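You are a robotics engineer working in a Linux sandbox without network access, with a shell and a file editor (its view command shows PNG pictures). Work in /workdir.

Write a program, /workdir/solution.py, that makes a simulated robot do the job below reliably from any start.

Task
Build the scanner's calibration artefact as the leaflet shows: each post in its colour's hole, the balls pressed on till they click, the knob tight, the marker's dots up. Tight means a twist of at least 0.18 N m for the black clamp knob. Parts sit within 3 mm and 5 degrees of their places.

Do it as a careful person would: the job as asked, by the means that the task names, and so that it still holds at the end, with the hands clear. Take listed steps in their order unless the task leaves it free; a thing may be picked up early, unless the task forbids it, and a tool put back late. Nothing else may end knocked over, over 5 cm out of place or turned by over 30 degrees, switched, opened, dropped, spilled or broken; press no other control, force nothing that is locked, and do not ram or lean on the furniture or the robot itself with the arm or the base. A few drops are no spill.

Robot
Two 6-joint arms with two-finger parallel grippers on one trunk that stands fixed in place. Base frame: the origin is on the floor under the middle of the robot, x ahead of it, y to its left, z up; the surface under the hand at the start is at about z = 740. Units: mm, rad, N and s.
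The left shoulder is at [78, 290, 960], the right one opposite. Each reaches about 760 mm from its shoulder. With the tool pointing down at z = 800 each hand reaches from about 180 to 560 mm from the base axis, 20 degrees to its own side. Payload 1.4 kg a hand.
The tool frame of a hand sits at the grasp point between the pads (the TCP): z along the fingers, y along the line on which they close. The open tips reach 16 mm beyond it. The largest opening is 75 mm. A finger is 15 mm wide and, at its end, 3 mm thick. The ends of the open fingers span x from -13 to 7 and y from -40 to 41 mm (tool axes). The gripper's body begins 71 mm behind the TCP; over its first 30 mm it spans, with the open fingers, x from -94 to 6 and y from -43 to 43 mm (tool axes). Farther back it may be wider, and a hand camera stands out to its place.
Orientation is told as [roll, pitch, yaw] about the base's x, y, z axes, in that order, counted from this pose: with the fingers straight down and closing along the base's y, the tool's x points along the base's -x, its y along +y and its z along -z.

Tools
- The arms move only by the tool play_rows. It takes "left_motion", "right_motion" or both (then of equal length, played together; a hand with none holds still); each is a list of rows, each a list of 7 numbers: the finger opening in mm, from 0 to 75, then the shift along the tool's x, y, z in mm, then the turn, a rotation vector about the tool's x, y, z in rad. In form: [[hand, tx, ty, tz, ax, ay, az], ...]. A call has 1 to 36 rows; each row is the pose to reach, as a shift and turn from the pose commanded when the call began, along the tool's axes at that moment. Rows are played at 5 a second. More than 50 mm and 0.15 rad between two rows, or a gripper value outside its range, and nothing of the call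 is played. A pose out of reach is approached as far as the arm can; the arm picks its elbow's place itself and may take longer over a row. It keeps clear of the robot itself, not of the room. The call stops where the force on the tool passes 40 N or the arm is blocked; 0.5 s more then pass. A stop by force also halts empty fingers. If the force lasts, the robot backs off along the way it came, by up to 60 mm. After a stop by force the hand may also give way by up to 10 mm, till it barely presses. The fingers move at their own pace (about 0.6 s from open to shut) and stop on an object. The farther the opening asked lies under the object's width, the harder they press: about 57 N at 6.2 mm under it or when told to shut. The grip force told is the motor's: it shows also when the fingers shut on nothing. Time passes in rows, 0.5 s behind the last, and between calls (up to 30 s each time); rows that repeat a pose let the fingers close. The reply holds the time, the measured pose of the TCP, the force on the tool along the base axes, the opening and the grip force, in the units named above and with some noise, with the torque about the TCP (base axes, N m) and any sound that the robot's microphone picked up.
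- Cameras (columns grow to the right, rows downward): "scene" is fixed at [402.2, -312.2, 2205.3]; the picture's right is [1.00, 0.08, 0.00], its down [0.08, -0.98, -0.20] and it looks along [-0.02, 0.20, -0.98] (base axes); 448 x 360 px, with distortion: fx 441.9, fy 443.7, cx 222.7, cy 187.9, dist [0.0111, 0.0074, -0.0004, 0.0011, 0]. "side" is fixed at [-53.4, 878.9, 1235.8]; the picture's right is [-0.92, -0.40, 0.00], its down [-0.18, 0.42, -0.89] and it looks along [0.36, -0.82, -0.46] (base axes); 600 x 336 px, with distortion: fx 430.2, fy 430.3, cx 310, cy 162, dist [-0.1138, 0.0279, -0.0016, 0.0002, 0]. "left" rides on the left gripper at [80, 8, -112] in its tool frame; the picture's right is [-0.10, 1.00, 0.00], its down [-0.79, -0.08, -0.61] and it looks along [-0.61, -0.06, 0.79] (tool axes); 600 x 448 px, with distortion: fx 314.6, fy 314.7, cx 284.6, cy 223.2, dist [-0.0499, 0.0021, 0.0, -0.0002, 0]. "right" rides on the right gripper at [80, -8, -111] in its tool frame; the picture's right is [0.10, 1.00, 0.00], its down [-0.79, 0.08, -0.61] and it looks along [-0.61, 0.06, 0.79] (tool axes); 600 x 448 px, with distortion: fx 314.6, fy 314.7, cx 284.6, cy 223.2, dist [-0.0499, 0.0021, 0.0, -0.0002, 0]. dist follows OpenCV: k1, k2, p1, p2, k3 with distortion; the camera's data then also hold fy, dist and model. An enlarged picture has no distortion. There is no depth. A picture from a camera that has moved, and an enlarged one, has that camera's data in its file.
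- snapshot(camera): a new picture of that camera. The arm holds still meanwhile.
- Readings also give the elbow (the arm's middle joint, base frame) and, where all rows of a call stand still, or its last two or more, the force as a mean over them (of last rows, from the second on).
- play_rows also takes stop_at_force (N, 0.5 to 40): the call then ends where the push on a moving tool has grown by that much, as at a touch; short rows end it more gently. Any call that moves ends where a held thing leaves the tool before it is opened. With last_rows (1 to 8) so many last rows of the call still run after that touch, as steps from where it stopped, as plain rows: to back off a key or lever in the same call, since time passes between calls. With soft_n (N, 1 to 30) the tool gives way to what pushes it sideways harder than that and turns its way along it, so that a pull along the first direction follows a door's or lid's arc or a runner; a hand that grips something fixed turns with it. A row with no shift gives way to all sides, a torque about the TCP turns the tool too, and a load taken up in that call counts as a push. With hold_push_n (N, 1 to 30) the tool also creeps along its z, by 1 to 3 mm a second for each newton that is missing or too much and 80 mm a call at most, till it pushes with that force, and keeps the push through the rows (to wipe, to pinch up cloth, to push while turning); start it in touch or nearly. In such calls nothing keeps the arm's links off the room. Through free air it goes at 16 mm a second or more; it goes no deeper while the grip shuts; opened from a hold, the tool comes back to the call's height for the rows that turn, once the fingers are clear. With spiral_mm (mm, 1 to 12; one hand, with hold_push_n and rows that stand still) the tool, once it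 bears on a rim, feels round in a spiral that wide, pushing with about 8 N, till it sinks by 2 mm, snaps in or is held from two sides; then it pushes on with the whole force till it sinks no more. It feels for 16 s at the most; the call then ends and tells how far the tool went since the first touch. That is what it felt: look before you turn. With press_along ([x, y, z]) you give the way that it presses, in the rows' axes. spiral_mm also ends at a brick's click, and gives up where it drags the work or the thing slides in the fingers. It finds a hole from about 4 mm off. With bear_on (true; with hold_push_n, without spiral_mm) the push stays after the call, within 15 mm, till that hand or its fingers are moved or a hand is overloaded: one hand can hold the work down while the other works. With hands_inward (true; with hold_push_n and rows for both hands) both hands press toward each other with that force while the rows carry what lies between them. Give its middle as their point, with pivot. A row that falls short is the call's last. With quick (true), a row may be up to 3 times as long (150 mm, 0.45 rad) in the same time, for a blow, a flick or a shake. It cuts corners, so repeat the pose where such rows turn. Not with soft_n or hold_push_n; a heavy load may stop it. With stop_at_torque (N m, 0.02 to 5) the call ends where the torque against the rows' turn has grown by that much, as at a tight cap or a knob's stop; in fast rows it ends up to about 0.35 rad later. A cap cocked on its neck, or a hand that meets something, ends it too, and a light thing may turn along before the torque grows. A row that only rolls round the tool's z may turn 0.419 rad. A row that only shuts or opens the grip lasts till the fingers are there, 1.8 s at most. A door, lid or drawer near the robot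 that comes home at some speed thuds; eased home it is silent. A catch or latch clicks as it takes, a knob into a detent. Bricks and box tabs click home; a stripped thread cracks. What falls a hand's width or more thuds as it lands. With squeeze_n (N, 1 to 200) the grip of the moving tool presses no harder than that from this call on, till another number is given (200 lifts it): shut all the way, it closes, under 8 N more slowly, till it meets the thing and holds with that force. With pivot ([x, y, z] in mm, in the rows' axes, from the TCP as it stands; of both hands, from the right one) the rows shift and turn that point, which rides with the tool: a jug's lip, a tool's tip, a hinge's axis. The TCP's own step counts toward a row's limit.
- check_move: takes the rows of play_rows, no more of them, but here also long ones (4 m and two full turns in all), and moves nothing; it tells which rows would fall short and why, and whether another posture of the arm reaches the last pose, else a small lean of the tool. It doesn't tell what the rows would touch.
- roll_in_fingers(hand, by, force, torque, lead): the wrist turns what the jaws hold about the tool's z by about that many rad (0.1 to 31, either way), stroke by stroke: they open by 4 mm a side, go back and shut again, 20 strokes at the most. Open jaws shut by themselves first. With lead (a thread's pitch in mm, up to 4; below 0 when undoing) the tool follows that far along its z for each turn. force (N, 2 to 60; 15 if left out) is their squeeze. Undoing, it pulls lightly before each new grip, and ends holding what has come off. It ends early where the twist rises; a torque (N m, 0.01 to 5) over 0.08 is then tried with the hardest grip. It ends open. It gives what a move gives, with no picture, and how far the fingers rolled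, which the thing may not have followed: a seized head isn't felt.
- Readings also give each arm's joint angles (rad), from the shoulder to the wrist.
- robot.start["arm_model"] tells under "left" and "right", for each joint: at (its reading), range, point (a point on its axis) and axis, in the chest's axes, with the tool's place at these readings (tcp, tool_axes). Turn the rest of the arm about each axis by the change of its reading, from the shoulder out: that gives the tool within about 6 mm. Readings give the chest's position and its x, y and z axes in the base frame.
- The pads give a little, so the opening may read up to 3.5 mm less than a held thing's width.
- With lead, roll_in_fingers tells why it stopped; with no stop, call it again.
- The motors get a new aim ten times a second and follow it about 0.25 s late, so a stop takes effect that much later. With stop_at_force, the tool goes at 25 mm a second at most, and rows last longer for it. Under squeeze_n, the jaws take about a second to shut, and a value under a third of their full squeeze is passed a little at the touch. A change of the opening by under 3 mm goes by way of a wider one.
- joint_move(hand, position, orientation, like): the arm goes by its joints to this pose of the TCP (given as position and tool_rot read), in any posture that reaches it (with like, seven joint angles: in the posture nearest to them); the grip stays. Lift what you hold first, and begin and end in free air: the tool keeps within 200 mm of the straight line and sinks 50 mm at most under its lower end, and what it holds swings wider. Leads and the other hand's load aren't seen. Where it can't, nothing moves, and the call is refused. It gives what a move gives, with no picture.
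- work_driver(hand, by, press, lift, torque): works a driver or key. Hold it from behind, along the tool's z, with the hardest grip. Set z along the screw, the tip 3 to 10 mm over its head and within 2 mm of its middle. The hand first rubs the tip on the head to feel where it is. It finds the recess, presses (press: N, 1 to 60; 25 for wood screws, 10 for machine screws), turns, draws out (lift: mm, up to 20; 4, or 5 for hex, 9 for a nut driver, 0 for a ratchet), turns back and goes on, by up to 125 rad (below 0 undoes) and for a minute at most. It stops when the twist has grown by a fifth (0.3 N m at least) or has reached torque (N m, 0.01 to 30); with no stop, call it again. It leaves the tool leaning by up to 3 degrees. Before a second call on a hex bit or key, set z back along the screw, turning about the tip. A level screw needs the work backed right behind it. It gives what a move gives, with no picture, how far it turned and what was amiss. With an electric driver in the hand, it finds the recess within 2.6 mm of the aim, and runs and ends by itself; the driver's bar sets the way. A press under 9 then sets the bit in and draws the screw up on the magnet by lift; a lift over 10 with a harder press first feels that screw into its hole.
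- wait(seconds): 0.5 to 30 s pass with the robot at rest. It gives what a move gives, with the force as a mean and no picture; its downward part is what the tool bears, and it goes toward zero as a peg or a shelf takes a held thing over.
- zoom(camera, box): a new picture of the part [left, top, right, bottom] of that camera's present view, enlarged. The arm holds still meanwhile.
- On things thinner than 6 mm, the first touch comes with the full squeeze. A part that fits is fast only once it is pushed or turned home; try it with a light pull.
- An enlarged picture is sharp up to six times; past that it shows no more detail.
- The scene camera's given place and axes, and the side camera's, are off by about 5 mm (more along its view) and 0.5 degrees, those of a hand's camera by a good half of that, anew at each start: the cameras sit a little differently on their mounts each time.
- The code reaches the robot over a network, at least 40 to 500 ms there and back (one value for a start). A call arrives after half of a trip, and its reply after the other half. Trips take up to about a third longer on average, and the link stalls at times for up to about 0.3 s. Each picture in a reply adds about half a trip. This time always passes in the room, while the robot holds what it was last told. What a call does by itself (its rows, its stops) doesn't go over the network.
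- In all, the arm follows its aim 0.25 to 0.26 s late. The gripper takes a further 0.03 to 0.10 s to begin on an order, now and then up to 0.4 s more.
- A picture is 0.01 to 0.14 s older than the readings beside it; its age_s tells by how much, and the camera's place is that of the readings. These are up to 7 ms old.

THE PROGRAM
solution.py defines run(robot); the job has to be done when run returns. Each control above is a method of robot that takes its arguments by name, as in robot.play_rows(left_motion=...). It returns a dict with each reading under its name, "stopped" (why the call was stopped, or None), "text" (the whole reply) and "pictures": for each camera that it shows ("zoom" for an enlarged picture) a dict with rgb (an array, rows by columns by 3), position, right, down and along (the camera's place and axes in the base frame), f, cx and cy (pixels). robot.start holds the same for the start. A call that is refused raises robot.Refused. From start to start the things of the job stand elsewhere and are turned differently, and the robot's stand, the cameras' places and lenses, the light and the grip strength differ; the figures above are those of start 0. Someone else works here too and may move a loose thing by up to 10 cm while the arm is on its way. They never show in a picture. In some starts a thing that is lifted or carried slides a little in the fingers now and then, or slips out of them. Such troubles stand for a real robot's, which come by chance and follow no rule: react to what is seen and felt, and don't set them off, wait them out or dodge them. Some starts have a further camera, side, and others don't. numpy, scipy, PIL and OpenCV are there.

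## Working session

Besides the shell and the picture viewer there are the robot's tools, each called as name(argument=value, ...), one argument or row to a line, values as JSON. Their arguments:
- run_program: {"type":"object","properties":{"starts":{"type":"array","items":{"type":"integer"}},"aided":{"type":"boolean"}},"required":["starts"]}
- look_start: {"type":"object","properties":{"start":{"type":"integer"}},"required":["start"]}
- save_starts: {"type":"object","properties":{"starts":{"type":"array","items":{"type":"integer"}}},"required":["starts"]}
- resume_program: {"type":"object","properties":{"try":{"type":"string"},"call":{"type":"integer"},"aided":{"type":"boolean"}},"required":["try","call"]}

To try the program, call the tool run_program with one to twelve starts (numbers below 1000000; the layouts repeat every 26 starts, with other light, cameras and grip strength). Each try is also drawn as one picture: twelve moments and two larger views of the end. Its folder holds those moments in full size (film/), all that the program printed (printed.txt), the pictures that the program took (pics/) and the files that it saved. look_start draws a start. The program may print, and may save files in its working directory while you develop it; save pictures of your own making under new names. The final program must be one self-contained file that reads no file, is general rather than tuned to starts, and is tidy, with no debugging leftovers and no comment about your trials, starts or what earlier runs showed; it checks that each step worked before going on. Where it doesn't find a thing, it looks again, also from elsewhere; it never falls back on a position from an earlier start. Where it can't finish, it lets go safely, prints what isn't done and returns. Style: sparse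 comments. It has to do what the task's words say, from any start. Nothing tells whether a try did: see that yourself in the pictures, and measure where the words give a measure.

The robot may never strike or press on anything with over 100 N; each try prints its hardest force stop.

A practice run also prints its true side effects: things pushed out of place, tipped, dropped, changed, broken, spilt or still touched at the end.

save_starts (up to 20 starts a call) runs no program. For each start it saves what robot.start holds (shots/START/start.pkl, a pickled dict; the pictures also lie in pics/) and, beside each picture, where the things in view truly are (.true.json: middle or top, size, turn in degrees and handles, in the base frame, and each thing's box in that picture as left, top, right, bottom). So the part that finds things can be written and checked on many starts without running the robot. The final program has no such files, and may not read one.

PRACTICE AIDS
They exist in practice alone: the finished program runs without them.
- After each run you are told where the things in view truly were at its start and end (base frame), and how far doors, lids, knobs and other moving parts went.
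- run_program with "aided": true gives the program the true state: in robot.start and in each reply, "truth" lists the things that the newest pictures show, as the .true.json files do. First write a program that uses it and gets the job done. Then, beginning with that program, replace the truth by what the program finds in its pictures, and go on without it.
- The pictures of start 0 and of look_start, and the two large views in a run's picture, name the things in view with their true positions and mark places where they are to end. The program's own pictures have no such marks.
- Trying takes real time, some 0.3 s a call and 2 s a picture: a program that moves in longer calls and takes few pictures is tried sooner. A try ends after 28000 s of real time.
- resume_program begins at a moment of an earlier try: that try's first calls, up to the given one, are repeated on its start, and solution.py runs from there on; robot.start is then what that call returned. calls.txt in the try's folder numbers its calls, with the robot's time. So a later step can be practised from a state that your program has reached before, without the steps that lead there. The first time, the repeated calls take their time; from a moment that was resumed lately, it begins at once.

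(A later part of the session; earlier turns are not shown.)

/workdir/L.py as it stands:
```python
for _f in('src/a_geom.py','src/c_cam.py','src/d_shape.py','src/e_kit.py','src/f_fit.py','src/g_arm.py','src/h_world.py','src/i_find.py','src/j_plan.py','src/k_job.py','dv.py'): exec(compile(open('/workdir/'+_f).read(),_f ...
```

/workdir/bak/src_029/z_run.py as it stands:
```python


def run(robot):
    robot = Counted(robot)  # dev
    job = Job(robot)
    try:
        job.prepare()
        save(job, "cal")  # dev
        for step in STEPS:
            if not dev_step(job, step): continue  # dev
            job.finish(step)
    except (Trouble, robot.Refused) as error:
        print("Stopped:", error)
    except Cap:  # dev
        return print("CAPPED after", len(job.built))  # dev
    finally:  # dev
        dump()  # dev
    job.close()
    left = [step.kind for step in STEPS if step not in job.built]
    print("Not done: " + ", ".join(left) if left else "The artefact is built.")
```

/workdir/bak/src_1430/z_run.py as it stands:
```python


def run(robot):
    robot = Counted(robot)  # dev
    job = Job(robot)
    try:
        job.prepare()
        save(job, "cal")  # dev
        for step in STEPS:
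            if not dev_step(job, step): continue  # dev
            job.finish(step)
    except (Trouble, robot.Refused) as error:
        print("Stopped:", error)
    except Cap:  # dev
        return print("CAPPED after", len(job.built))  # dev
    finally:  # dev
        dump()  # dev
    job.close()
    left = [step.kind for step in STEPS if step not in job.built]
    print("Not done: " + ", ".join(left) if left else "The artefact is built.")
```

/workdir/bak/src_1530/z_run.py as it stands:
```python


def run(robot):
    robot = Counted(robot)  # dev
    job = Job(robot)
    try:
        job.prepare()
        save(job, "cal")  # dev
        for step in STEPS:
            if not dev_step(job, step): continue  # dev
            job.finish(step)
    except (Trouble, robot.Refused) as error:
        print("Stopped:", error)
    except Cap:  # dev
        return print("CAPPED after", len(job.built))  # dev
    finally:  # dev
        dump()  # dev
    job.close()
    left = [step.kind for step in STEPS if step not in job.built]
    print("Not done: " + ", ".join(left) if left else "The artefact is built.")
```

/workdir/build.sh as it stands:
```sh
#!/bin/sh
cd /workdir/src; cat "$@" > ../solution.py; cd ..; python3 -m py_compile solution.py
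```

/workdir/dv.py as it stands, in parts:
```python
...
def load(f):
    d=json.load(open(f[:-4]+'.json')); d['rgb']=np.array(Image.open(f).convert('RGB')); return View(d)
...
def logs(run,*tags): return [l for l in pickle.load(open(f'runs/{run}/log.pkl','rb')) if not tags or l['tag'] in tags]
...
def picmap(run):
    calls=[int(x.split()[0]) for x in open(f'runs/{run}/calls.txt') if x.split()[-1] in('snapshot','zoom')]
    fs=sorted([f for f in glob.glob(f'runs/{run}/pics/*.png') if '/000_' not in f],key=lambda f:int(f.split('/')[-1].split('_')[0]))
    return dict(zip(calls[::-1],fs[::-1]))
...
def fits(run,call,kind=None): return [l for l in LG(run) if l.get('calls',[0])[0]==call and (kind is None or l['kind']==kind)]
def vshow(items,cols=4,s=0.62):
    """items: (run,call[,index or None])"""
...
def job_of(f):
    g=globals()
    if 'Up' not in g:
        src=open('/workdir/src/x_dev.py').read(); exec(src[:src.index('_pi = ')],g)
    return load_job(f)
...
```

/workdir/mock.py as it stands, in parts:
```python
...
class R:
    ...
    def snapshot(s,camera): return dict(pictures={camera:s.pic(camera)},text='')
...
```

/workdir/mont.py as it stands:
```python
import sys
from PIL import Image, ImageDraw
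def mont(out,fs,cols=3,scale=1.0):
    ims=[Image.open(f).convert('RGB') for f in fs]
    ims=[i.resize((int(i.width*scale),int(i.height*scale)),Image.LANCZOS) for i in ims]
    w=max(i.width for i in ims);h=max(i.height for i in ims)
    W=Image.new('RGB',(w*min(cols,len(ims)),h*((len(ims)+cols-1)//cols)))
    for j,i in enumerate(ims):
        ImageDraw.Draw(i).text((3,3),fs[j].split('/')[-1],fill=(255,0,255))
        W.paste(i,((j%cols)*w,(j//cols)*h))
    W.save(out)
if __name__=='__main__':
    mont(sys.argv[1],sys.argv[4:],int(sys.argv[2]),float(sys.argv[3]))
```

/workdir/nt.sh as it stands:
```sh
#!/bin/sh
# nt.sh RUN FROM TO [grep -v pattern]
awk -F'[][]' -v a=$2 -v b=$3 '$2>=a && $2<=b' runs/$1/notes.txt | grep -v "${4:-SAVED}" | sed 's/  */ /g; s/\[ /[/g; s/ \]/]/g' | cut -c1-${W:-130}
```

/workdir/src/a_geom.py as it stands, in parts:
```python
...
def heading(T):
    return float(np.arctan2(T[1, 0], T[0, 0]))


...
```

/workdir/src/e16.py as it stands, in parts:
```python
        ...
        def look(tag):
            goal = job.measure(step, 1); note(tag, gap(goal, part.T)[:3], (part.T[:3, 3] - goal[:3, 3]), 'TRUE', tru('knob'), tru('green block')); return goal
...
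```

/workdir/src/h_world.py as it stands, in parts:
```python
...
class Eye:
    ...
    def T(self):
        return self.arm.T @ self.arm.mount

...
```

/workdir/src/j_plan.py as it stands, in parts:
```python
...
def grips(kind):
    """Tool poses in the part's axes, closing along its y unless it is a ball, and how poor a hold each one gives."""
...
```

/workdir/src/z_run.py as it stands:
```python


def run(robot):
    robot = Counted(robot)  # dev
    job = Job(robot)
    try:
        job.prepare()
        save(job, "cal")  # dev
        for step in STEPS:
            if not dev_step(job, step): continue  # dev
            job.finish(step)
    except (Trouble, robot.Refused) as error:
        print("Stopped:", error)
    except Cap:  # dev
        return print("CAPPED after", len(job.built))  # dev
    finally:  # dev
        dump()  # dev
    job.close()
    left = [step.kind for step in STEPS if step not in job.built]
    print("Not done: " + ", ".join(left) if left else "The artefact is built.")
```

```bash
cd /workdir; W=150 ./nt.sh 029_start32 36 180 "SAVED\|SYNC\|CREPT" | cut -c1-110
```

```text
[37] calibrate right blue tray 0.75 187 [-7.09 -3.62 -5.8 -2.11 0.77 0.1]
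[37] offsets [-0.05 0.54 -0.09 1.75 -0.44 4.46] [15.84 -12.57 1.61]
[37] STEP 0 grey block 8.00 min
[37] plan grey block 1.00 1.68 left True (array([295., 32., 746.]), 0)
[43] sight grey block 0.71 [-4.65 0.18 -4.07] [-1.5 -0.85 -0.04]
[43] level -4.55 0.00 True
[47] sight grey block 0.59 [-1.46 0.26 0.53] [0.05 0.08 -0.04]
[47] around [-1.73 -0.17 0.64 0.04 0.27 0.07] 277
[49] shut 53.90 [-0.74 0.8 -1.13 -0.34 0.53 0.01]
[51] held 0.69 [-0.19 0. 0.17 -0.45 0.1 0.02]
[54] held 0.60 [-0.31 -0. 0.51 -0.02 0.42 0.01]
[55] base 0.75 [-2.99 3.53 5.23 0.25 -0.23 -0.15]
[55] aim [-7.87 4.82 -14.97] [0. 1.79 0. 1.08 -0.34 0.23] 0.64
[63] held 0.61 [-0.02 0.06 0.09 0.02 0.08 0.]
[64] base 0.75 [-1.99 1.62 0.68 -0.05 -0.15 -0.04]
[64] aim [-2.2 3.9 -16.56] [0. 2.03 0. -0.15 0.54 0.24] 0.72
[72] held 0.63 [0.03 0. -0.08 -0. -0.05 -0.04]
[73] base 0.75 [-3.46 3.12 0.36 0.17 -0.02 -0.16]
[73] aim [-4.85 3.42 -18.99] [0. 2.3 0. 0.13 -0.09 0.3] 1.24
[76] held 0.61 [0.01 -0.01 -0. -0.02 0. 0.02]
[77] base 0.74 [-2.93 2.43 0.9 -0.07 -0.11 -0.16]
[77] aim [-2.56 3.45 -9.55] [0. 1.18 0. 0.26 0.37 0.29] 1.26
[79] pecked [-0.19 -0.67 -1.07]
[81] sink -0.30 47.70 1
[83] sink -0.42 47.58 2
[84] held 0.61 [0.07 0.04 -0.11 0. -0.16 -0.02]
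[85] base 0.70 [-2.33 3.4 0.52 0.16 -0.11 -0.12]
[85] IN PLACE? [3.17 2.79 47.46 -1.03 0.04 -0.62] False
[85] touch -0.44 0.83 0.00
[87] held 0.63 [-0.02 -0.02 0.03 -0.02 0.04 -0.01]
[88] base 0.71 [-2.31 3.48 -0.21 0.13 -0.25 -0.17]
[88] aim [-3.03 2.81 -1.83] [0. 0.25 0. 0.71 0.15 0.66] 1.64
[92] held 0.65 [-0.07 -0.01 0.11 -0.01 0.15 0.01]
[93] base 0.81 [0.32 0.47 0.23 0.21 -0.21 0.12]
[93] aim [-3.16 11.63 -25.07] [0. 3.12 0. 0.64 2.16 0.25] 1.90
[95] held 0.62 [-0.03 -0.04 0.03 -0.01 0.04 -0.02]
[96] base 0.78 [-2.2 2.33 -0.11 0.23 -0.21 -0.19]
[96] aim [-9.34 6.38 -26.99] [0. 3.21 0. 1.01 -0.31 -0.42] 0.54
[101] held 0.62 [0.09 0.07 -0.18 -0. -0.16 -0.03]
[102] base 0.75 [-3.92 2.87 1.15 0.04 -0.04 -0.34]
[102] aim [-4.93 3.41 -18.44] [0. 2.23 0. 0.23 -0.18 -0.36] 0.81
[105] held 0.61 [-0.12 -0.06 0.17 -0.01 0.2 0.07]
[106] base 0.74 [-2.28 2.23 1.2 -0.06 -0.19 -0.25]
[106] aim [-2.62 4.55 -14.08] [0. 1.74 0. 0.21 0.54 -0.43] 1.08
[108] pecked [0.38 -0.69 -1.31]
[110] sink 2.57 50.57 1
[112] sink -0.59 47.41 1
[114] sink -0.40 47.60 2
[115] held 0.59 [-0. 0. 0.1 0.04 -0.05 -0.02]
[116] base 0.75 [-2.31 2.25 0.57 -0.04 -0.06 -0.08]
[116] IN PLACE? [8.6 6.45 47.79 -0.31 -1.03 -0.25] False
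[116] touch 0.10 0.82 0.00
[118] held 0.61 [-0. -0.02 -0.01 -0.08 0.05 -0.03]
[119] base 0.77 [-2.46 2.46 -0.36 0.08 -0.17 -0.14]
[119] aim [-8.45 8.33 -9.74] [0. 1.19 0. 1.93 0.39 0.27] 1.67
[123] held 0.62 [0.08 0.05 -0.15 0.02 -0.13 0.]
[124] base 0.78 [-0.11 1.28 0.09 0.24 -0.18 0.21]
[124] aim [-3.44 7.49 -19.94] [0. 2.47 0. 0.32 1.19 0.81] 0.99
[129] held 0.63 [-0.03 -0.01 0. 0.04 0.03 0.02]
[130] base 0.77 [-0.18 -0.2 1.08 -0.11 -0.2 0.05]
[130] aim [-2.55 5.41 -18.42] [0. 2.28 0. 0.07 0.76 -0.29] 1.33
[133] held 0.61 [0.06 -0.08 -0.01 -0.07 -0.15 -0.18]
[134] base 0.72 [-1.23 1.31 1.02 0.1 -0.03 -0.02]
[134] aim [-3.7 2.78 -11.75] [0. 1.43 0. 0.27 -0.08 -0.06] 1.35
[139] pecked [-0.65 -2.57 -0.87]
[141] sink 0.07 48.07 1
[143] sink -0.32 47.68 2
[144] held 0.61 [0.03 0.09 -0.1 0.07 0.01 0.17]
[145] base 0.72 [0.3 0.51 0.61 0.03 -0.16 0.24]
[145] IN PLACE? [6.11 0.77 47.52 0.44 0.31 -0.02] False
[145] touch -0.33 0.84 0.00
[147] held 0.62 [-0. 0. -0.02 -0.01 -0. -0.02]
[148] base 0.74 [0.74 0.08 -0.43 0.05 -0.22 0.23]
[148] aim [-2.76 8.21 -9.62] [0. 1.26 0. 0.94 1.4 -0.07] 2.09
[151] held 0.59 [-0.08 -0.04 0.21 -0.02 0.2 -0.]
[152] base 0.73 [-0.98 2.19 0.12 0.16 -0.37 -0.1]
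[152] aim [-9.47 4. -23.52] [0. 2.79 0. 0.84 -0.86 -0.02] 0.33
[160] held 0.61 [0.08 0.03 -0.15 0.01 -0.15 -0.02]
[161] base 0.72 [-2.59 2.91 1.21 0.14 -0.07 -0.07]
[161] aim [-4.18 1.89 -13.67] [0. 1.65 0. 0.12 -0.35 -0.] 0.52
[164] held 0.62 [0. -0.01 -0.01 -0.01 0.01 -0.01]
[165] base 0.73 [-4.16 2.91 1.26 0.02 -0.03 -0.24]
[165] aim [-3.84 2.59 -17.32] [0. 2.1 0. -0.05 -0.12 0.01] 0.62
[169] held 0.60 [-0.04 0.01 0.03 0.02 0.02 0.04]
[170] base 0.74 [-2.77 2.51 1.19 -0.06 -0.14 -0.15]
[170] aim [-1.82 4.17 -10.44] [0. 1.3 0. 0.19 0.65 -0.01] 0.73
[173] pecked [-3.25 3.35 -12.55]
[174] sink -26.69 21.31 0
[175] sink -37.98 10.02 0
[176] sink -47.51 0.49 0
[177] pressed 5
[179] held 0.57 [0.03 -0.06 0.27 -0.1 -0.2 -0.]
[180] base 0.67 [-1. 2.88 0.96 0.05 0.01 -0.04]
[180] IN PLACE? [0.57 0.18 0.47 -0.92 0.21 0.05] True
```

```bash
cd /workdir; cat > q1.py <<'E'
import pickle,sys,numpy as np
np.set_printoptions(precision=1,suppress=True,linewidth=200)
R=pickle.load(open('/tmp/rel%s.pkl'%sys.argv[1],'rb'))
for a in sys.argv[2:]:
    s,i=map(int,a.split('.')); print('==',a)
    X=[r for r in R if (r['s'],r['step'])==(s,i)]
    for r,n in zip(X,X[1:]+[None]):
        if r['what']!='look' or n and n['what']=='pecked':
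            print(r['call'],r['what'][:4],'L%.0f'%r['lean'],'meas',r['meas'],'true',r['true'],'tilt',r['tilt'],r['ttilt'],'%.1f'%r['tyaw'])
E
python3 q1.py 029 32.0 29.2 31.2 39.1 39.2 35.1 | sed 's/  */ /g'
```

```text
== 32.0
77 look L3 meas [ 3.4 2.7 56.4] true [ 4.5 3.1 57. ] tilt [-0.3 -0.9 -0.3] 1 -0.3
79 peck L1 meas [ 0.7 -0.1 46.9] true [ 2.5 2.1 48. ] tilt [-1.2 0.1 -0.4] 1 -0.3
81 shak L1 meas [-0.4 1. 47.7] true [ 2.5 3.1 48. ] tilt [-1.3 0.2 -0.4] 1 -0.3
83 shak L1 meas [-0.1 1.3 47.6] true [ 2.5 3.1 48. ] tilt [-1.3 0.3 -0.6] 1 -0.3
85 seat L1 meas [ 1.9 2.3 47.6] true [ 2.5 3.1 48. ] tilt [-1. 0. -0.6] 1 -0.3
106 look L3 meas [ 4.5 2.5 60.8] true [ 5.6 3.1 61. ] tilt [ 0.1 -1.3 0.4] 1 0.7
108 peck L1 meas [ 0.7 0.5 46.7] true [ 2.6 2.1 48. ] tilt [-1.3 0.4 0.5] 1 0.7
110 shak L2 meas [ 5.9 4.6 50.6] true [ 8.6 7. 51. ] tilt [-0.7 -0.7 0.5] 1 0.7
112 shak L3 meas [ 5.2 6.3 47.4] true [ 8.6 6.1 48. ] tilt [-0.6 -0.9 0.2] 1 -0.3
114 shak L3 meas [ 6.3 5.3 47.6] true [ 8.5 6.1 48. ] tilt [-0.4 -1. -0.1] 1 -0.3
116 seat L3 meas [ 7.1 5.8 48.1] true [ 8.5 7.1 48. ] tilt [-0.3 -1. -0.3] 1 -0.3
134 look L1 meas [ 4.1 3.5 58.8] true [ 5.6 4.1 59. ] tilt [1.4 0.3 0.1] 1 -0.3
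139 peck L1 meas [ 2.6 -0.7 47.1] true [ 5.5 1.1 48. ] tilt [-0.1 0.9 0. ] 1 -0.3
141 shak L1 meas [ 2.1 0.5 48.1] true [ 5.5 1. 48. ] tilt [0.2 0.6 0.3] 1 -0.3
143 shak L1 meas [ 2.7 -0. 47.7] true [ 5.5 1.1 48. ] tilt [0.3 0.4 0.1] 1 -0.3
145 seat L1 meas [ 4.9 0.1 47.7] true [ 6.5 1.1 48. ] tilt [ 0.4 0.3 -0. ] 1 -0.3
170 look L3 meas [ 2.9 1.8 57.2] true [ 4.5 3.1 57. ] tilt [ 0. -1.2 -0. ] 1 -0.3
173 peck L1 meas [-3.3 -3. 35.4] true [-0.5 -0.9 36. ] tilt [-1.9 0.9 -0. ] 2 -0.3
174 shak L1 meas [-2.7 -3.1 21.3] true [-0.5 0.1 22. ] tilt [-1.7 0.7 -0.1] 1 -0.3
175 shak L1 meas [-1.7 -2.5 10. ] true [ 0.5 0.1 11. ] tilt [-1.3 0.5 -0. ] 1 -0.3
176 shak L1 meas [-2.2 -1.7 0.5] true [0.5 0.1 1. ] tilt [-1.3 0.5 0. ] 1 -0.3
180 seat L1 meas [0.6 0.3 0.5] true [0.5 0.1 1. ] tilt [-0.9 0.2 0. ] 1 -0.3
== 29.2
143 look L7 meas [ 1.3 -3.8 34. ] true [ 0.8 -5. 35. ] tilt [-1.2 -1.1 0. ] 2 0.0
146 peck L7 meas [ 0.6 0.4 22.8] true [-0.2 -3. 24. ] tilt [ 0.2 -0.5 -0. ] 1 0.0
148 shak L7 meas [ 1.4 -0.2 23.3] true [-0.2 -3. 24. ] tilt [ 0.1 -0.7 -0. ] 1 0.0
150 shak L7 meas [ 2.1 0.1 23.2] true [-0.2 -3. 24. ] tilt [ 0.1 -0.8 -0. ] 1 0.0
152 seat L7 meas [ 0.9 -1.7 23. ] true [-0.2 -3. 24. ] tilt [-0.3 -1.1 -0.2] 1 0.0
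155 look L8 meas [ 2.3 -4.1 32.4] true [ 1.8 -5. 33. ] tilt [-0.9 -1.5 0.1] 2 0.0
158 peck L6 meas [ 0.1 -0.7 24. ] true [-2.2 -3. 24. ] tilt [ 0.2 -0.5 0. ] 0 0.0
160 shak L6 meas [-0.3 -1.3 24.6] true [-2.2 -3. 24. ] tilt [ 0. -0.4 0.1] 0 0.0
162 shak L6 meas [-0.2 -1.2 24.5] true [-2.2 -3. 24. ] tilt [ 0.1 -0.5 0.2] 0 0.0
164 seat L6 meas [-1.2 -2.2 23.1] true [-2.2 -3. 24. ] tilt [ 0.4 -0.4 0.2] 0 0.0
171 look L7 meas [ 0.7 -4.1 33. ] true [-0.2 -5. 34. ] tilt [-0.8 -1.2 0.2] 2 0.0
175 peck L7 meas [ 2. -0.3 23.8] true [-0.2 -2. 24. ] tilt [ 0.4 -0.9 0.2] 1 0.0
177 shak L7 meas [ 1.8 -0.7 24.4] true [-0.2 -2. 24. ] tilt [ 0.3 -0.9 0.3] 1 0.0
179 shak L7 meas [ 1.9 -0.8 24.4] true [-0.3 -3. 24. ] tilt [ 0.3 -1. 0.5] 1 0.0
181 seat L7 meas [ 0.8 -1.6 22.9] true [-0.3 -3. 24. ] tilt [ 0.2 -1.3 0.3] 1 0.0
184 look L8 meas [ 2.2 -4.2 32.6] true [ 1.7 -5. 33. ] tilt [-0.6 -1.7 0.5] 2 0.0
189 peck L6 meas [-0.7 -0.5 24. ] true [-3.2 -3. 24. ] tilt [ 0.5 -0.3 0.3] 0 0.0
191 shak L6 meas [-1.5 -0.9 24.5] true [-3.2 -3. 24. ] tilt [ 0.5 -0.3 0.1] 0 0.0
193 shak L6 meas [-0.7 -0.8 25. ] true [-3.2 -3. 24. ] tilt [ 0.5 -0.4 0.2] 0 0.0
195 seat L6 meas [-2. -2.2 23.6] true [-3.2 -3. 25. ] tilt [ 0.7 -0.4 0.1] 0 0.0
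207 look L7 meas [ 1.3 -3.7 37.5] true [ 0.8 -5. 38. ] tilt [-1.5 -1.2 -0.3] 2 -1.0
213 peck L6 meas [-0.9 2.1 22.5] true [-2.2 -0. 24. ] tilt [ 0.4 -0. -0.3] 0 -1.0
215 shak L6 meas [-1. 2. 23.1] true [-2.2 -0. 24. ] tilt [ 0.4 0. -0.5] 0 -1.0
217 shak L6 meas [-0.4 1.9 23.2] true [-2.2 -0. 24. ] tilt [ 0.4 -0.1 -0.4] 0 -1.0
219 seat L6 meas [-1.7 1.1 23.3] true [-2.2 -0. 24. ] tilt [ 0.5 -0.1 -0.4] 0 -1.0
225 look L7 meas [ 1.8 -4.5 33.5] true [ 0.8 -6. 34. ] tilt [-1.5 -1.4 -0.2] 2 -1.0
228 peck L6 meas [-0. -0.5 24. ] true [-3.2 -2. 24. ] tilt [-0.3 -0.3 -0.3] 0 -1.0
230 shak L6 meas [ 0.3 -0.6 24.7] true [-3.2 -2. 24. ] tilt [-0.4 -0.3 -0.2] 0 -1.0
232 shak L6 meas [ 0.4 -0.6 24.7] true [-2.2 -2. 24. ] tilt [-0.4 -0.4 -0.3] 0 -1.0
234 seat L6 meas [-1.9 -1. 23. ] true [-2.2 -2. 24. ] tilt [-0. -0.3 -0.4] 0 -1.0
246 look L6 meas [ 3.3 -4.6 34.6] true [ 2.7 -6. 35. ] tilt [-1.2 -0.6 0.2] 2 0.0
250 peck L6 meas [ 2.3 0.1 22.8] true [ 0.8 -2. 24. ] tilt [0.4 0.3 0.2] 0 0.0
252 shak L5 meas [ 2.5 -0.1 23.5] true [ 0.8 -2. 24. ] tilt [0.2 0.3 0.3] 0 0.0
254 shak L5 meas [ 1.9 0.1 23. ] true [ 0.8 -2. 24. ] tilt [0.4 0.3 0.3] 0 0.0
256 seat L5 meas [ 1.2 -1. 23.1] true [ 0.7 -2. 24. ] tilt [0.4 0.2 0.2] 0 0.0
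267 look L7 meas [-1.4 -3.9 32.8] true [-2.2 -5. 33. ] tilt [-0.9 -1.2 -0.4] 2 -1.0
270 peck L6 meas [-2.2 1.3 22.5] true [-5.2 -1. 24. ] tilt [ 0.6 -0.3 -0.4] 0 -1.0
272 shak L6 meas [-1.8 1.1 23.2] true [-5.2 -1. 24. ] tilt [ 0.5 -0.3 -0.3] 0 -1.0
274 shak L6 meas [-2.1 1.1 23.1] true [-5.2 -1. 24. ] tilt [ 0.5 -0.3 -0.1] 0 -1.0
276 seat L6 meas [-4.5 -0.3 23.2] true [-5.2 -1. 24. ] tilt [ 0.5 -0.3 -0.3] 0 -1.0
289 look L6 meas [ 2.6 -5. 36.8] true [ 1.7 -6. 37. ] tilt [-2.7 -0.1 0.2] 3 0.0
292 peck L5 meas [ 0.8 2.3 15.1] true [-0.2 -0. 16. ] tilt [-0. 0.9 0.2] 1 0.0
293 shak L5 meas [ 1.1 2.2 -0.3] true [-0.2 -0. -0. ] tilt [-0.2 0.9 0.2] 1 0.0
297 seat L5 meas [ 0.8 0.4 -0.2] true [ 0.8 -0. -0. ] tilt [-0.2 0.5 0.2] 1 0.0
== 31.2
156 look L7 meas [ 1.4 -2.5 36.6] true [ 1.1 -2.7 37. ] tilt [-0.7 -1. 0.2] 1 0.6
160 peck L7 meas [ 0.3 -0.7 22.7] true [ 2.5 0.2 24. ] tilt [ 0.7 -0.8 0.1] 1 0.6
162 shak L7 meas [ 1.1 -1.2 23.5] true [ 2.5 0.2 24. ] tilt [ 0.5 -1. 0.3] 1 0.6
164 shak L7 meas [ 0.6 -1.5 23.3] true [ 2.5 0.2 24. ] tilt [ 0.4 -1. 0.4] 1 0.6
166 seat L7 meas [ 2.9 -0.2 23. ] true [ 2.5 0.1 24. ] tilt [ 0.3 -1.3 0.5] 1 0.6
178 look L8 meas [ 3.7 -3.4 38.4] true [ 3. -3. 39.] tilt [-1.1 -1.7 0.5] 2 0.6
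183 peck L6 meas [-0.1 0.4 17.2] true [-0.6 -0.4 17. ] tilt [ 1. -0.2 0.5] 1 0.6
184 shak L6 meas [-0.1 0.6 3. ] true [-0.6 -0.4 3. ] tilt [ 0.6 -0.4 0.5] 0 0.6
186 shak L6 meas [-0.5 -0.6 3.2] true [-0.6 -0.4 3. ] tilt [ 0.3 -0.2 0.5] 0 0.6
188 shak L7 meas [-0.3 -0.6 3.2] true [-0.4 0.6 3. ] tilt [ 0.1 -0.5 0.8] 0 0.6
190 shak L7 meas [-0.3 -0.3 3.1] true [-0.4 0.6 3. ] tilt [ 0.1 -0.5 1.2] 1 0.6
192 shak L7 meas [-0.5 -0.9 3.3] true [-0.6 -0.3 3. ] tilt [-0.1 -0.5 1.9] 1 1.6
196 seat L7 meas [0.4 0.2 2.4] true [-0.6 -0.3 3. ] tilt [-0.2 -0.7 1.9] 1 1.6
== 39.1
104 look L31 meas [ 4.5 3.7 48.9] true [ 3. 3.3 49. ] tilt [ 1.3 -0.8 -0.2] 2 -0.3
110 peck L29 meas [-0.3 0.6 34.9] true [-0.4 2. 36. ] tilt [ 0.4 0.7 -0.1] 1 0.7
112 shak L29 meas [ 0.4 1.1 35.7] true [-0.4 2. 36. ] tilt [ 0.7 0.6 -0.2] 1 -0.3
114 shak L29 meas [ 0.7 1.2 35.8] true [-0.4 2. 36. ] tilt [ 0.8 0.6 -0.3] 1 -0.3
116 seat L29 meas [ 0.7 2.5 35.8] true [-0.4 2. 36. ] tilt [ 0.9 0.8 -0.3] 1 -0.3
128 look L30 meas [ 3.6 2.4 46.9] true [ 2.8 2.3 47. ] tilt [ 1. -0.2 0.2] 1 0.7
133 peck L29 meas [ 0. -1.2 30.7] true [ 0.1 -0.2 30. ] tilt [-0.2 1.1 0.1] 1 0.7
134 shak L29 meas [-0.9 -1.3 15.1] true [ 0.1 -0.2 14. ] tilt [-0.1 1. 0.1] 1 0.7
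135 shak L29 meas [-0.8 -0.8 1.2] true [ 0.1 -0.2 -0. ] tilt [0.1 0.8 0.2] 1 0.7
139 seat L30 meas [ 1.7 -0.1 0.2] true [ 0.1 -0.2 -0. ] tilt [0.2 0.6 0.3] 0 0.7
== 39.2
175 look L37 meas [ 0.7 -5.4 40.7] true [ 0.4 -5.2 41. ] tilt [-1.8 -0.7 0.1] 2 -0.3
178 peck L37 meas [ 0.2 0.2 23.2] true [ 0.3 -2. 24. ] tilt [-0. -0.6 0.1] 1 -0.3
180 shak L37 meas [ 0.9 -0.9 24. ] true [ 0.3 -2. 24. ] tilt [-0.2 -0.8 0.1] 1 -0.3
182 shak L37 meas [ 1.6 -1.1 23.9] true [ 0.1 -3. 24. ] tilt [-0.2 -1. 0.1] 1 -0.3
184 seat L37 meas [ 0.9 -2.7 23.7] true [ 0.1 -3. 24. ] tilt [-0.5 -1. -0.1] 1 -0.3
201 look L37 meas [ 0.2 -5.2 36.2] true [-0.5 -4.9 36. ] tilt [-1.8 -0.7 -0. ] 2 -0.3
206 peck L37 meas [-0.6 1.5 14.9] true [-1.1 0.4 13. ] tilt [ 0.5 -0.5 0. ] 1 -0.3
207 shak L37 meas [-0.4 1.8 2.2] true [-0.1 0.2 -0. ] tilt [ 0.5 -0.6 0. ] 1 -0.3
209 shak L37 meas [-0.6 1. 1.7] true [-0.1 0.2 -0. ] tilt [ 0.1 -0.2 0.2] 1 -0.3
213 seat L37 meas [-0.1 0. 0.2] true [-0.1 0.2 -0. ] tilt [-0.1 -0.3 0.3] 0 0.7
== 35.1
153 look L-32 meas [-1.1 3. 48.4] true [-0.9 1.6 49. ] tilt [1.4 0.7 0.1] 2 -0.1
154 peck L-32 meas [-1.4 -0.5 34.8] true [ 0.5 -1.2 36. ] tilt [0. 0.3 0.1] 0 -0.1
156 shak L-32 meas [-1.9 0.1 35.8] true [ 0.5 -1.2 36. ] tilt [0.2 0.4 0.1] 0 -0.1
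158 shak L-32 meas [-2.8 -0.4 35.5] true [-0.5 -1.4 36. ] tilt [0.3 0.5 0.2] 1 -0.1
160 seat L-32 meas [-0.1 -0.3 35.3] true [-0.5 -1.4 36. ] tilt [0.1 0.3 0.4] 1 -0.1
171 look L-32 meas [-1.4 2.5 50.8] true [-0.8 0.6 51. ] tilt [1.2 0.8 0.4] 2 -0.1
175 peck L-32 meas [-0.8 -0.3 36.6] true [ 0.5 -1.2 36. ] tilt [-0.1 0.3 0.3] 0 -0.1
177 shak L-32 meas [-1. 0.5 36.8] true [ 0.5 -1.2 36. ] tilt [0.4 0.3 0.3] 1 -0.1
179 shak L-30 meas [ 0.6 2.5 25. ] true [ 0.4 -0.2 24. ] tilt [ 1. -1.2 -0.4] 1 -0.1
180 shak L-30 meas [-0.1 1.5 10. ] true [ 0.4 -0.2 9. ] tilt [ 0.9 -1.2 -0.2] 1 -0.1
181 shak L-31 meas [-0.6 2. 1.6] true [-0.8 0.6 1. ] tilt [ 1. -1.1 -0.2] 1 -0.1
185 seat L-31 meas [-0.7 0.3 0.8] true [-0.6 -0.4 1. ] tilt [ 0.9 -1.6 -0.2] 1 -0.1
```

```bash
cd /workdir; W=150 ./nt.sh 029_start45 76 100 "SAVED" | cut -c1-150; cat qq.py; python3 qq.py 029_start45 80 92; python3 - <<'E'
exec(open('/workdir/L.py').read())
print([c for c in picmap('029_start45') if 78<c<100])
vshow([('029_start45',c) for c in sorted(picmap('029_start45')) if 78<c<98][:6],3,0.8)
E
```

```text
[76] base 0.73 [-0.47 1. 0.58 0.1 0.2 0.09]
[76] IN PLACE? [0.39 0.6 -0.28 -0.05 0.07 -0.2] True
[80] sight grey block 0.69 [0.12 0.57 -1.51] [0.12 0.09 0.04]
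[81] base 0.85 [0.15 0.78 -1.3 0.16 -0.02 0.07]
[81] PLACED 0.69 [0.29 0.42 -0.26 -0.05 0.15 -0.15]
[81] STEP 1 orange block 9.80 min
[81] plan orange block 1.00 2.82 left True (array([268., 308., 746.]), 12)
[83] CREPT [-0.72 1.02 0.03]
[83] sight orange block 0.78 [-3.99 0.35 0.94] [0.72 1.62 -0.16]
[83] level -0.54 0.00 True
[87] CREPT [-0.64 0.71 0.11]
[87] sight orange block 0.16 [2.29 -0.25 -0.43] [0.29 0.3 -0.08]
[87] around [2.22 -0.97 2.11 0.23 0.23 -0.31] 277
[89] shut 11.40 [1.74 2.51 -0.23 -0.33 0.13 -0.21]
[89] TROUBLE Trouble('the fingers missed the orange block') [([272.0, 307.0, 762.0], 90.0, 90)]
[92] plan orange block 1.00 2.16 left True (array([265., 308., 747.]), 13)
[94] CREPT [0.42 0.82 -0.1]
[94] sight orange block 0.41 [21.64 4.22 15.38] [0.45 -0.56 -0.6]
[96] CREPT [0.45 0.66 -0.08]
[96] sight orange block 0.32 [18.54 -1.21 7.35] [-0.46 1.25 -0.85]
[98] CREPT [0.46 1.3 -0.01]
[98] sight orange block 0.43 [-12.11 3.91 -1.09] [-6.39 8.33 0.49]
[98] TROUBLE Lost('the orange block is not where it was') [([274.0, 307.0, 762.0], 90.0, 90)]
exec(open('L.py').read())
run='026_start'+sys.argv[1] if '_' not in sys.argv[1] else sys.argv[1]; a,b=map(int,sys.argv[2:4])
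for l in logs(run,'q'):
    if a<=l['call']<=b:
        q=np.delete(l['q'],2); print(l['call'],l['hand'][0],np.degrees(q).round(1),fk(l['hand'],q)[:3,3].round(1),l['force'],l['width'],*([np.degrees(l['aim']-q).round(1)] if 'aim' in l else []))
82 l [ -4.3   3.3 144.6  33.6  80.1 -96.5] [273.  330.5 802.4] [4.2, -0.4, -1.4] 61.8
84 l [  0.8   4.6 145.6  30.1  80.  -92. ] [275.7 311.4 795. ] [0.0, 2.6, 2.1] 61.8
85 l [  1.4   6.2 147.1  28.7  80.1 -91.1] [265.  309.8 785.4] [1.2, 0.8, -2.7] 61.8
86 l [  1.3  12.8 148.3  20.4  80.1 -91.1] [269.6 309.9 759.9] [0.8, 0.2, -3.0] 61.8
88 l [  1.1  13.7 148.3  19.7  80.  -91.1] [269.2 310.4 756.8] [0.0, -1.4, 0.2] 61.6
89 l [  1.2  13.7 148.3  19.   80.  -91.2] [272.3 309.9 756.7] [1.5, -1.2, 0.2] 11.4
90 l [  1.1  13.7 148.3  19.   80.  -91.2] [272.3 310.4 756.7] [0.8, -0.9, 0.1] 11.4
91 l [  1.1  13.7 148.3  18.9  80.1 -91.2] [272.8 310.7 756.7] [1.3, -1.0, -1.4] 25.7
92 l [  1.1   2.6 144.3  32.6  80.  -91.2] [279.2 310.2 805.8] [0.6, 0.2, 1.3] 25.7
[98, 96, 94, 87, 83, 81, 80]
```

View /workdir/v/a.png

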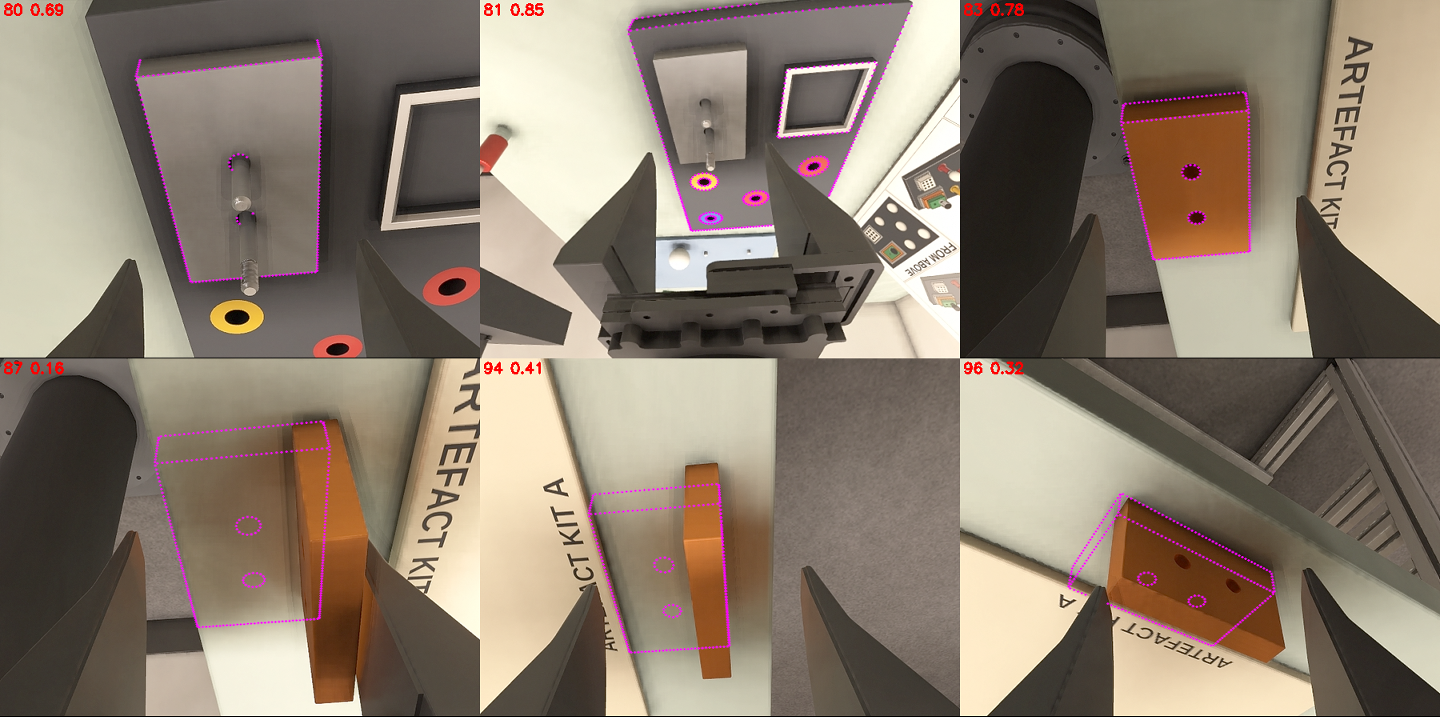

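```bash
cd /workdir; sed -n 80,90p runs/029_start45/calls.txt; cat > solution.py <<'E'
def run(robot):
    r = robot.snapshot(camera="left")
    for t in r.get("truth", []):
        if "medium step" in t["name"]: print(t["centre"], t.get("yaw"), t.get("tilt"))
    robot.snapshot(camera="scene")
E
```

```text
80 208.8 s zoom
81 209.2 s snapshot
82 219.5 s play_rows
83 219.6 s zoom
84 221.9 s play_rows
85 223.5 s play_rows
86 225.7 s play_rows
87 225.8 s zoom
88 228.3 s play_rows
89 229.5 s play_rows
90 230.5 s play_rows
```

resume_program(
  try="029_start45",
  call=85,
  aided=true,
)

```text
start 45: the program ran to its end; ended at 224 s after 2 calls; force stops 0; side effects: none; picture: runs/030_start45/film.png
truly, at the start (base frame, mm): artefact base middle [531.0, -6.0, 775.0], turned 93.0 degrees; long post middle [543.0, 312.0, 796.0], turned -91.0 degrees; medium post middle [545.0, 387.0, 785.0], turned -91.0 degrees; short post middle [592.0, 325.0, 774.0], turned -42.0 degrees; medium post middle [542.0, 237.0, 785.0], turned -91.0 degrees; short post middle [304.0, 28.0, 766.0], turned -160.0 degrees; large step block middle [351.0, 468.0, 751.0], turned 141.0 degrees; medium step block middle [271.0, 307.0, 746.0], turned 90.0 degrees; small step block middle [377.0, -491.0, 746.0], turned 158.0 degrees; dot marker block middle [566.0, -394.0, 759.0], turned -15.0 degrees; reference ball middle [434.0, -206.0, 766.0], turned 24.0 degrees; reference ball middle [322.0, -142.0, 758.0], turned 172.0 degrees; reference ball middle [342.0, -302.0, 766.0], turned 87.0 degrees; reference ball middle [669.0, -237.0, 758.0], turned -88.0 degrees; reference ball middle [389.0, -118.0, 758.0], turned 102.0 degrees; black clamp knob middle [442.0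, 308.0, 760.0], turned -126.0 degrees
truly, at the end (base frame, mm): artefact base middle [531.0, -6.0, 775.0], turned 93.0 degrees; long post middle [543.0, 312.0, 796.0], turned -91.0 degrees; medium post middle [545.0, 387.0, 785.0], turned -91.0 degrees; short post middle [592.0, 325.0, 774.0], turned -42.0 degrees; medium post middle [542.0, 237.0, 785.0], turned -91.0 degrees; short post middle [304.0, 28.0, 766.0], turned -160.0 degrees; large step block middle [488.0, 54.0, 768.0], turned 93.0 degrees; medium step block middle [271.0, 307.0, 746.0], turned 90.0 degrees; small step block middle [377.0, -491.0, 746.0], turned 158.0 degrees; dot marker block middle [566.0, -394.0, 759.0], turned -15.0 degrees; reference ball middle [434.0, -206.0, 766.0], turned 24.0 degrees; reference ball middle [322.0, -142.0, 758.0], turned 172.0 degrees; reference ball middle [342.0, -302.0, 766.0], turned 87.0 degrees; reference ball middle [669.0, -237.0, 758.0], turned -88.0 degrees; reference ball middle [389.0, -118.0, 758.0], turned 102.0 degrees; black clamp knob middle [442.0, 308.0, 760.0], turned -126.0 degrees
[271.0, 307.0, 746.0] 90.0 0
```

```bash
cd /workdir; ls runs/030_start45/pics; python3 - <<'E'
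exec(open('/workdir/L.py').read())
for l in logs('029_start45','q'):
    if 82<=l['call']<=89: print(l['call'],np.round(l['rows'],3),l['force'],l['torque'])
j=job_of('029_start45/done0'); a=j.arms[0]; print(np.degrees(a.offset),a.shift,np.degrees(a.droop),np.degrees(a.stick))
for t in j.fixed: print(t.kind,t.T[:3,3],np.degrees(heading(t.T)))
E
python3 mont.py v/a.png 2 1.2 $(ls runs/030_start45/pics/*left.png | tail -1) $(ls runs/030_start45/pics/*scene.png | tail -1)
```

```text
111_left.json
111_left.png
112_scene.json
112_scene.png
82 [[  62.    280.08 -214.93  -35.09    0.01    0.02    0.05]] [4.2, -0.4, -1.4] [0.07, 0.08, 0.08]
84 [[ 62.   -17.98  -2.33  16.42   0.03   0.01  -0.  ]] [0.0, 2.6, 2.1] [-0.05, 0.03, -0.11]
85 [[62.   -0.27  0.16  2.35  0.    0.    0.  ]] [1.2, 0.8, -2.7] [-0.04, -0.01, -0.03]
86 [[62.    4.87  0.6  25.39 -0.    0.   -0.  ]] [0.8, 0.2, -3.0] [-0.01, -0.06, -0.02]
88 [[62.    0.19 -0.06  5.34  0.   -0.01 -0.  ]] [0.0, -1.4, 0.2] [0.07, -0.14, 0.01]
89 [[0. 0. 0. 0. 0. 0. 0.]] [1.5, -1.2, 0.2] [0.02, 0.0, 0.01]
[-0.39  1.27 -0.79 -0.34 -1.3   2.22] [-6.31  4.73  6.1 ] [ 0.   -0.26 -0.3  -0.12  0.01  0.13] [0.5  1.51 1.1  0.78 0.82 0.89]
leaflet [681.89  30.23 740.14] 0.053538699366009676
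beige tray [455.09 314.73 739.86] -0.8129209016442005
blue tray [ 445.97 -302.43  739.55] 0.011636987942693853
```

View /workdir/v/a.png

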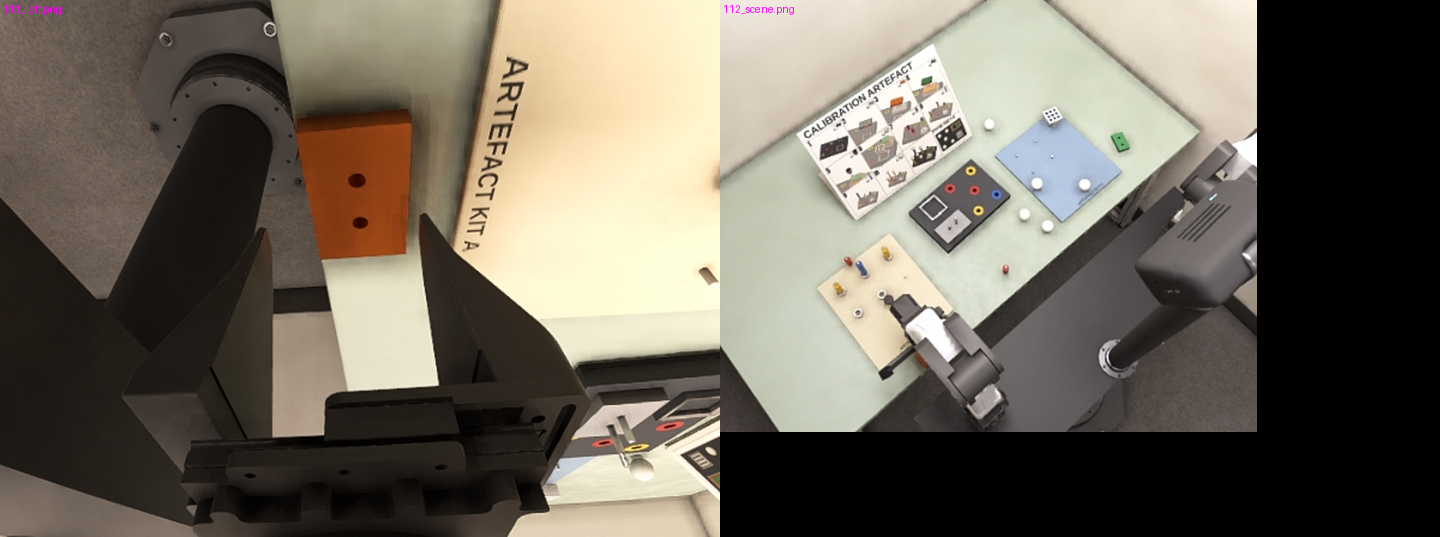

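```bash
cd /workdir; ./build.sh $(cat lib.txt) z_run.py
W=140 ./nt.sh 029_start33 424 480 "SAVED\|SYNC\|CREPT"; python3 q1.py 029 33.6 | sed 's/  */ /g' | head -12
```

```text
[427] sight red post 0.55 [1.72 -0.23 -2.23] [-0.96 -2.62 0.15]
[428] base 0.79 [-1.08 0.32 -0.82 0.07 -0.13 0.14]
[428] PLACED 0.55 [0.5 -0.93 -0.32 -1.48 -0.46 -0.]
[428] STEP 6 red post 22.90 min
[428] plan red post 1.00 2.07 left True (array([226., 225., 766.]), 0)
[429] ADRIFT [-1.35 -0. 1.08 -0.22 0.23 -0.32]
[431] sight red post 0.57 [0.47 0.89 -1.6] [0.42 -0.11 -0.02]
[431] level -1.54 0.00 True
[435] sight red post 0.07 [0.56 0.69 0.07] [-0.01 0.05 0.01]
[435] around [2.27 -0.19 1.07 -0.01 0.65 0.04] 176
[437] shut 14.70 [1.06 1.21 1.01 -0.4 0.35 0.03]
[439] held 0.43 [-0.57 -0.32 -0.02 -0.33 1.02 0.]
[442] held 0.39 [-0.61 0.22 0.95 0.14 -0.24 -0.]
[443] base 0.62 [-0.03 -0.3 1.69 -0.06 -0.09 0.2]
[443] aim [-12.05 6.2 -23.15] [0. 4.27 0. 0.03 -0.3 0.] 0.15
[446] held 0.40 [16. 0.01 -10.24 -1.05 -31.53 -0.37]
[447] base 0.59 [-0.63 -1.57 0.2 -0.21 0.04 0.32]
[447] aim [-19.34 12.43 -1.3] [0. 0.42 0. 4.28 0.12 0.] 29.17
[447] TROUBLE Trouble('the red post is far from its place') [([336.0, 130.0, 800.0], -150.0, 2), ([376.0, 80.0, 775.0], -155.0, 0)]
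[451] held 0.53 [-0.31 -0.28 0.17 -0.32 0.53 0.01]
[452] base 0.66 [3.27 -0.9 0.12 -0.35 -0.35 -0.29]
[452] aim [-20.65 5.43 -26.31] [0. 5.43 0. 1.12 -0.48 0.] 0.61
[458] held 0.49 [-0.06 -0.03 -0.11 -0.03 0.08 0.]
[459] base 0.62 [4.04 1.01 0.92 -0.14 -0.3 -0.51]
[459] aim [-11.26 2.44 -17.21] [0. 3.44 0. 0.13 -0.41 0.] 0.74
[461] pecked [-6.91 2.57 -10.12]
[463] sink -20.52 -7.52 0
[464] pressed 6
[465] pressed 14
[467] held 0.26 [0.01 -0.01 -0.45 0.03 0.22 0.01]
[468] base 0.62 [3.3 -0.18 0.38 -0.44 -0.31 -0.37]
[468] IN PLACE? [6.19 0.42 -10.15 -0.42 -0.72 -0.] False
[468] touch -23.16 1.00 -0.80
[470] held 0.48 [-0.27 -0.32 -0.19 -0.42 0.09 0.]
[471] base 0.61 [4.07 -0.51 -0.1 -0.41 -0.41 -0.36]
[471] aim [-6.56 -0.99 -10.96] [0. 2.19 0. -0.24 -0.86 0.] 1.59
[474] held 0.47 [0.02 0. -0.06 -0.03 -0.01 -0.]
[475] base 0.63 [3.14 -2.55 0.19 -0.37 -0.5 -0.08]
[475] aim [-12.81 8.21 -21.03] [0. 4. 0. 0.43 0.89 0.] 0.76
[478] held 0.50 [0. 0.01 0.03 -0.01 0.01 0.]
[479] base 0.61 [2.77 -0.73 0.97 -0.2 -0.26 -0.16]
[479] aim [-6.84 1.34 -13.34] [0. 2.5 0. -0.28 -0.32 0.] 0.66
== 33.6
459 look L-28 meas [ 9.3 -3.7 29.2] true [13.4 -3.6 45.5] tilt [-2.1 -2.8 -0. ] 28 78.3
461 peck L-33 meas [-5.2 3.8 2.9] true [ 0.3 2.1 18.5] tilt [0.5 2.1 0.1] 33 79.3
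463 shak L-30 meas [ 4.4 1.5 -7.5] true [9.1 0.2 9.5] tilt [-0.1 -0.5 -0.2] 30 78.3
468 seat L-30 meas [ 5.8 0.6 -10.2] true [11. -0.3 6.5] tilt [-0.4 -0.7 -0. ] 30 78.3
479 look L-28 meas [ 5.4 -2.5 25.3] true [ 9.4 -2.9 42.5] tilt [-0.4 -2.4 -0. ] 28 76.3
482 peck L-32 meas [-5. 3.9 2.9] true [ 0.1 1.1 19.5] tilt [1.6 1.4 0.3] 32 77.3
484 shak L-29 meas [ 3.8 1.6 -7.8] true [ 7.9 -0.6 9.5] tilt [ 1. -1.2 -0.2] 29 76.3
489 seat L-29 meas [ 5.6 0.1 -10.4] true [ 9.8 -1. 6.5] tilt [ 0.5 -1.9 -0. ] 29 76.3
492 look L-29 meas [ 7.5 -1.5 25.1] true [11.6 -2.3 42.5] tilt [ 0.1 -1.8 -0. ] 29 76.3
497 peck L-33 meas [-3.8 2.7 3. ] true [ 1.3 1.8 19.5] tilt [1.7 2. 0.3] 33 77.3
499 shak L-30 meas [ 5.6 -0.9 -9.8] true [10.8 -1.2 6.5] tilt [ 0.9 -0.7 -0.2] 30 76.3
```

```bash
cd /workdir; python3 - <<'E'
exec(open('/workdir/L.py').read())
C=[c for c in sorted(picmap('029_start33')) if 428<c<470]; print(C)
vshow([('029_start33',c) for c in C[:12]],4,0.62)
E
```

```text
[431, 435, 439, 442, 443, 446, 447, 451, 452, 458, 459, 467, 468]
```

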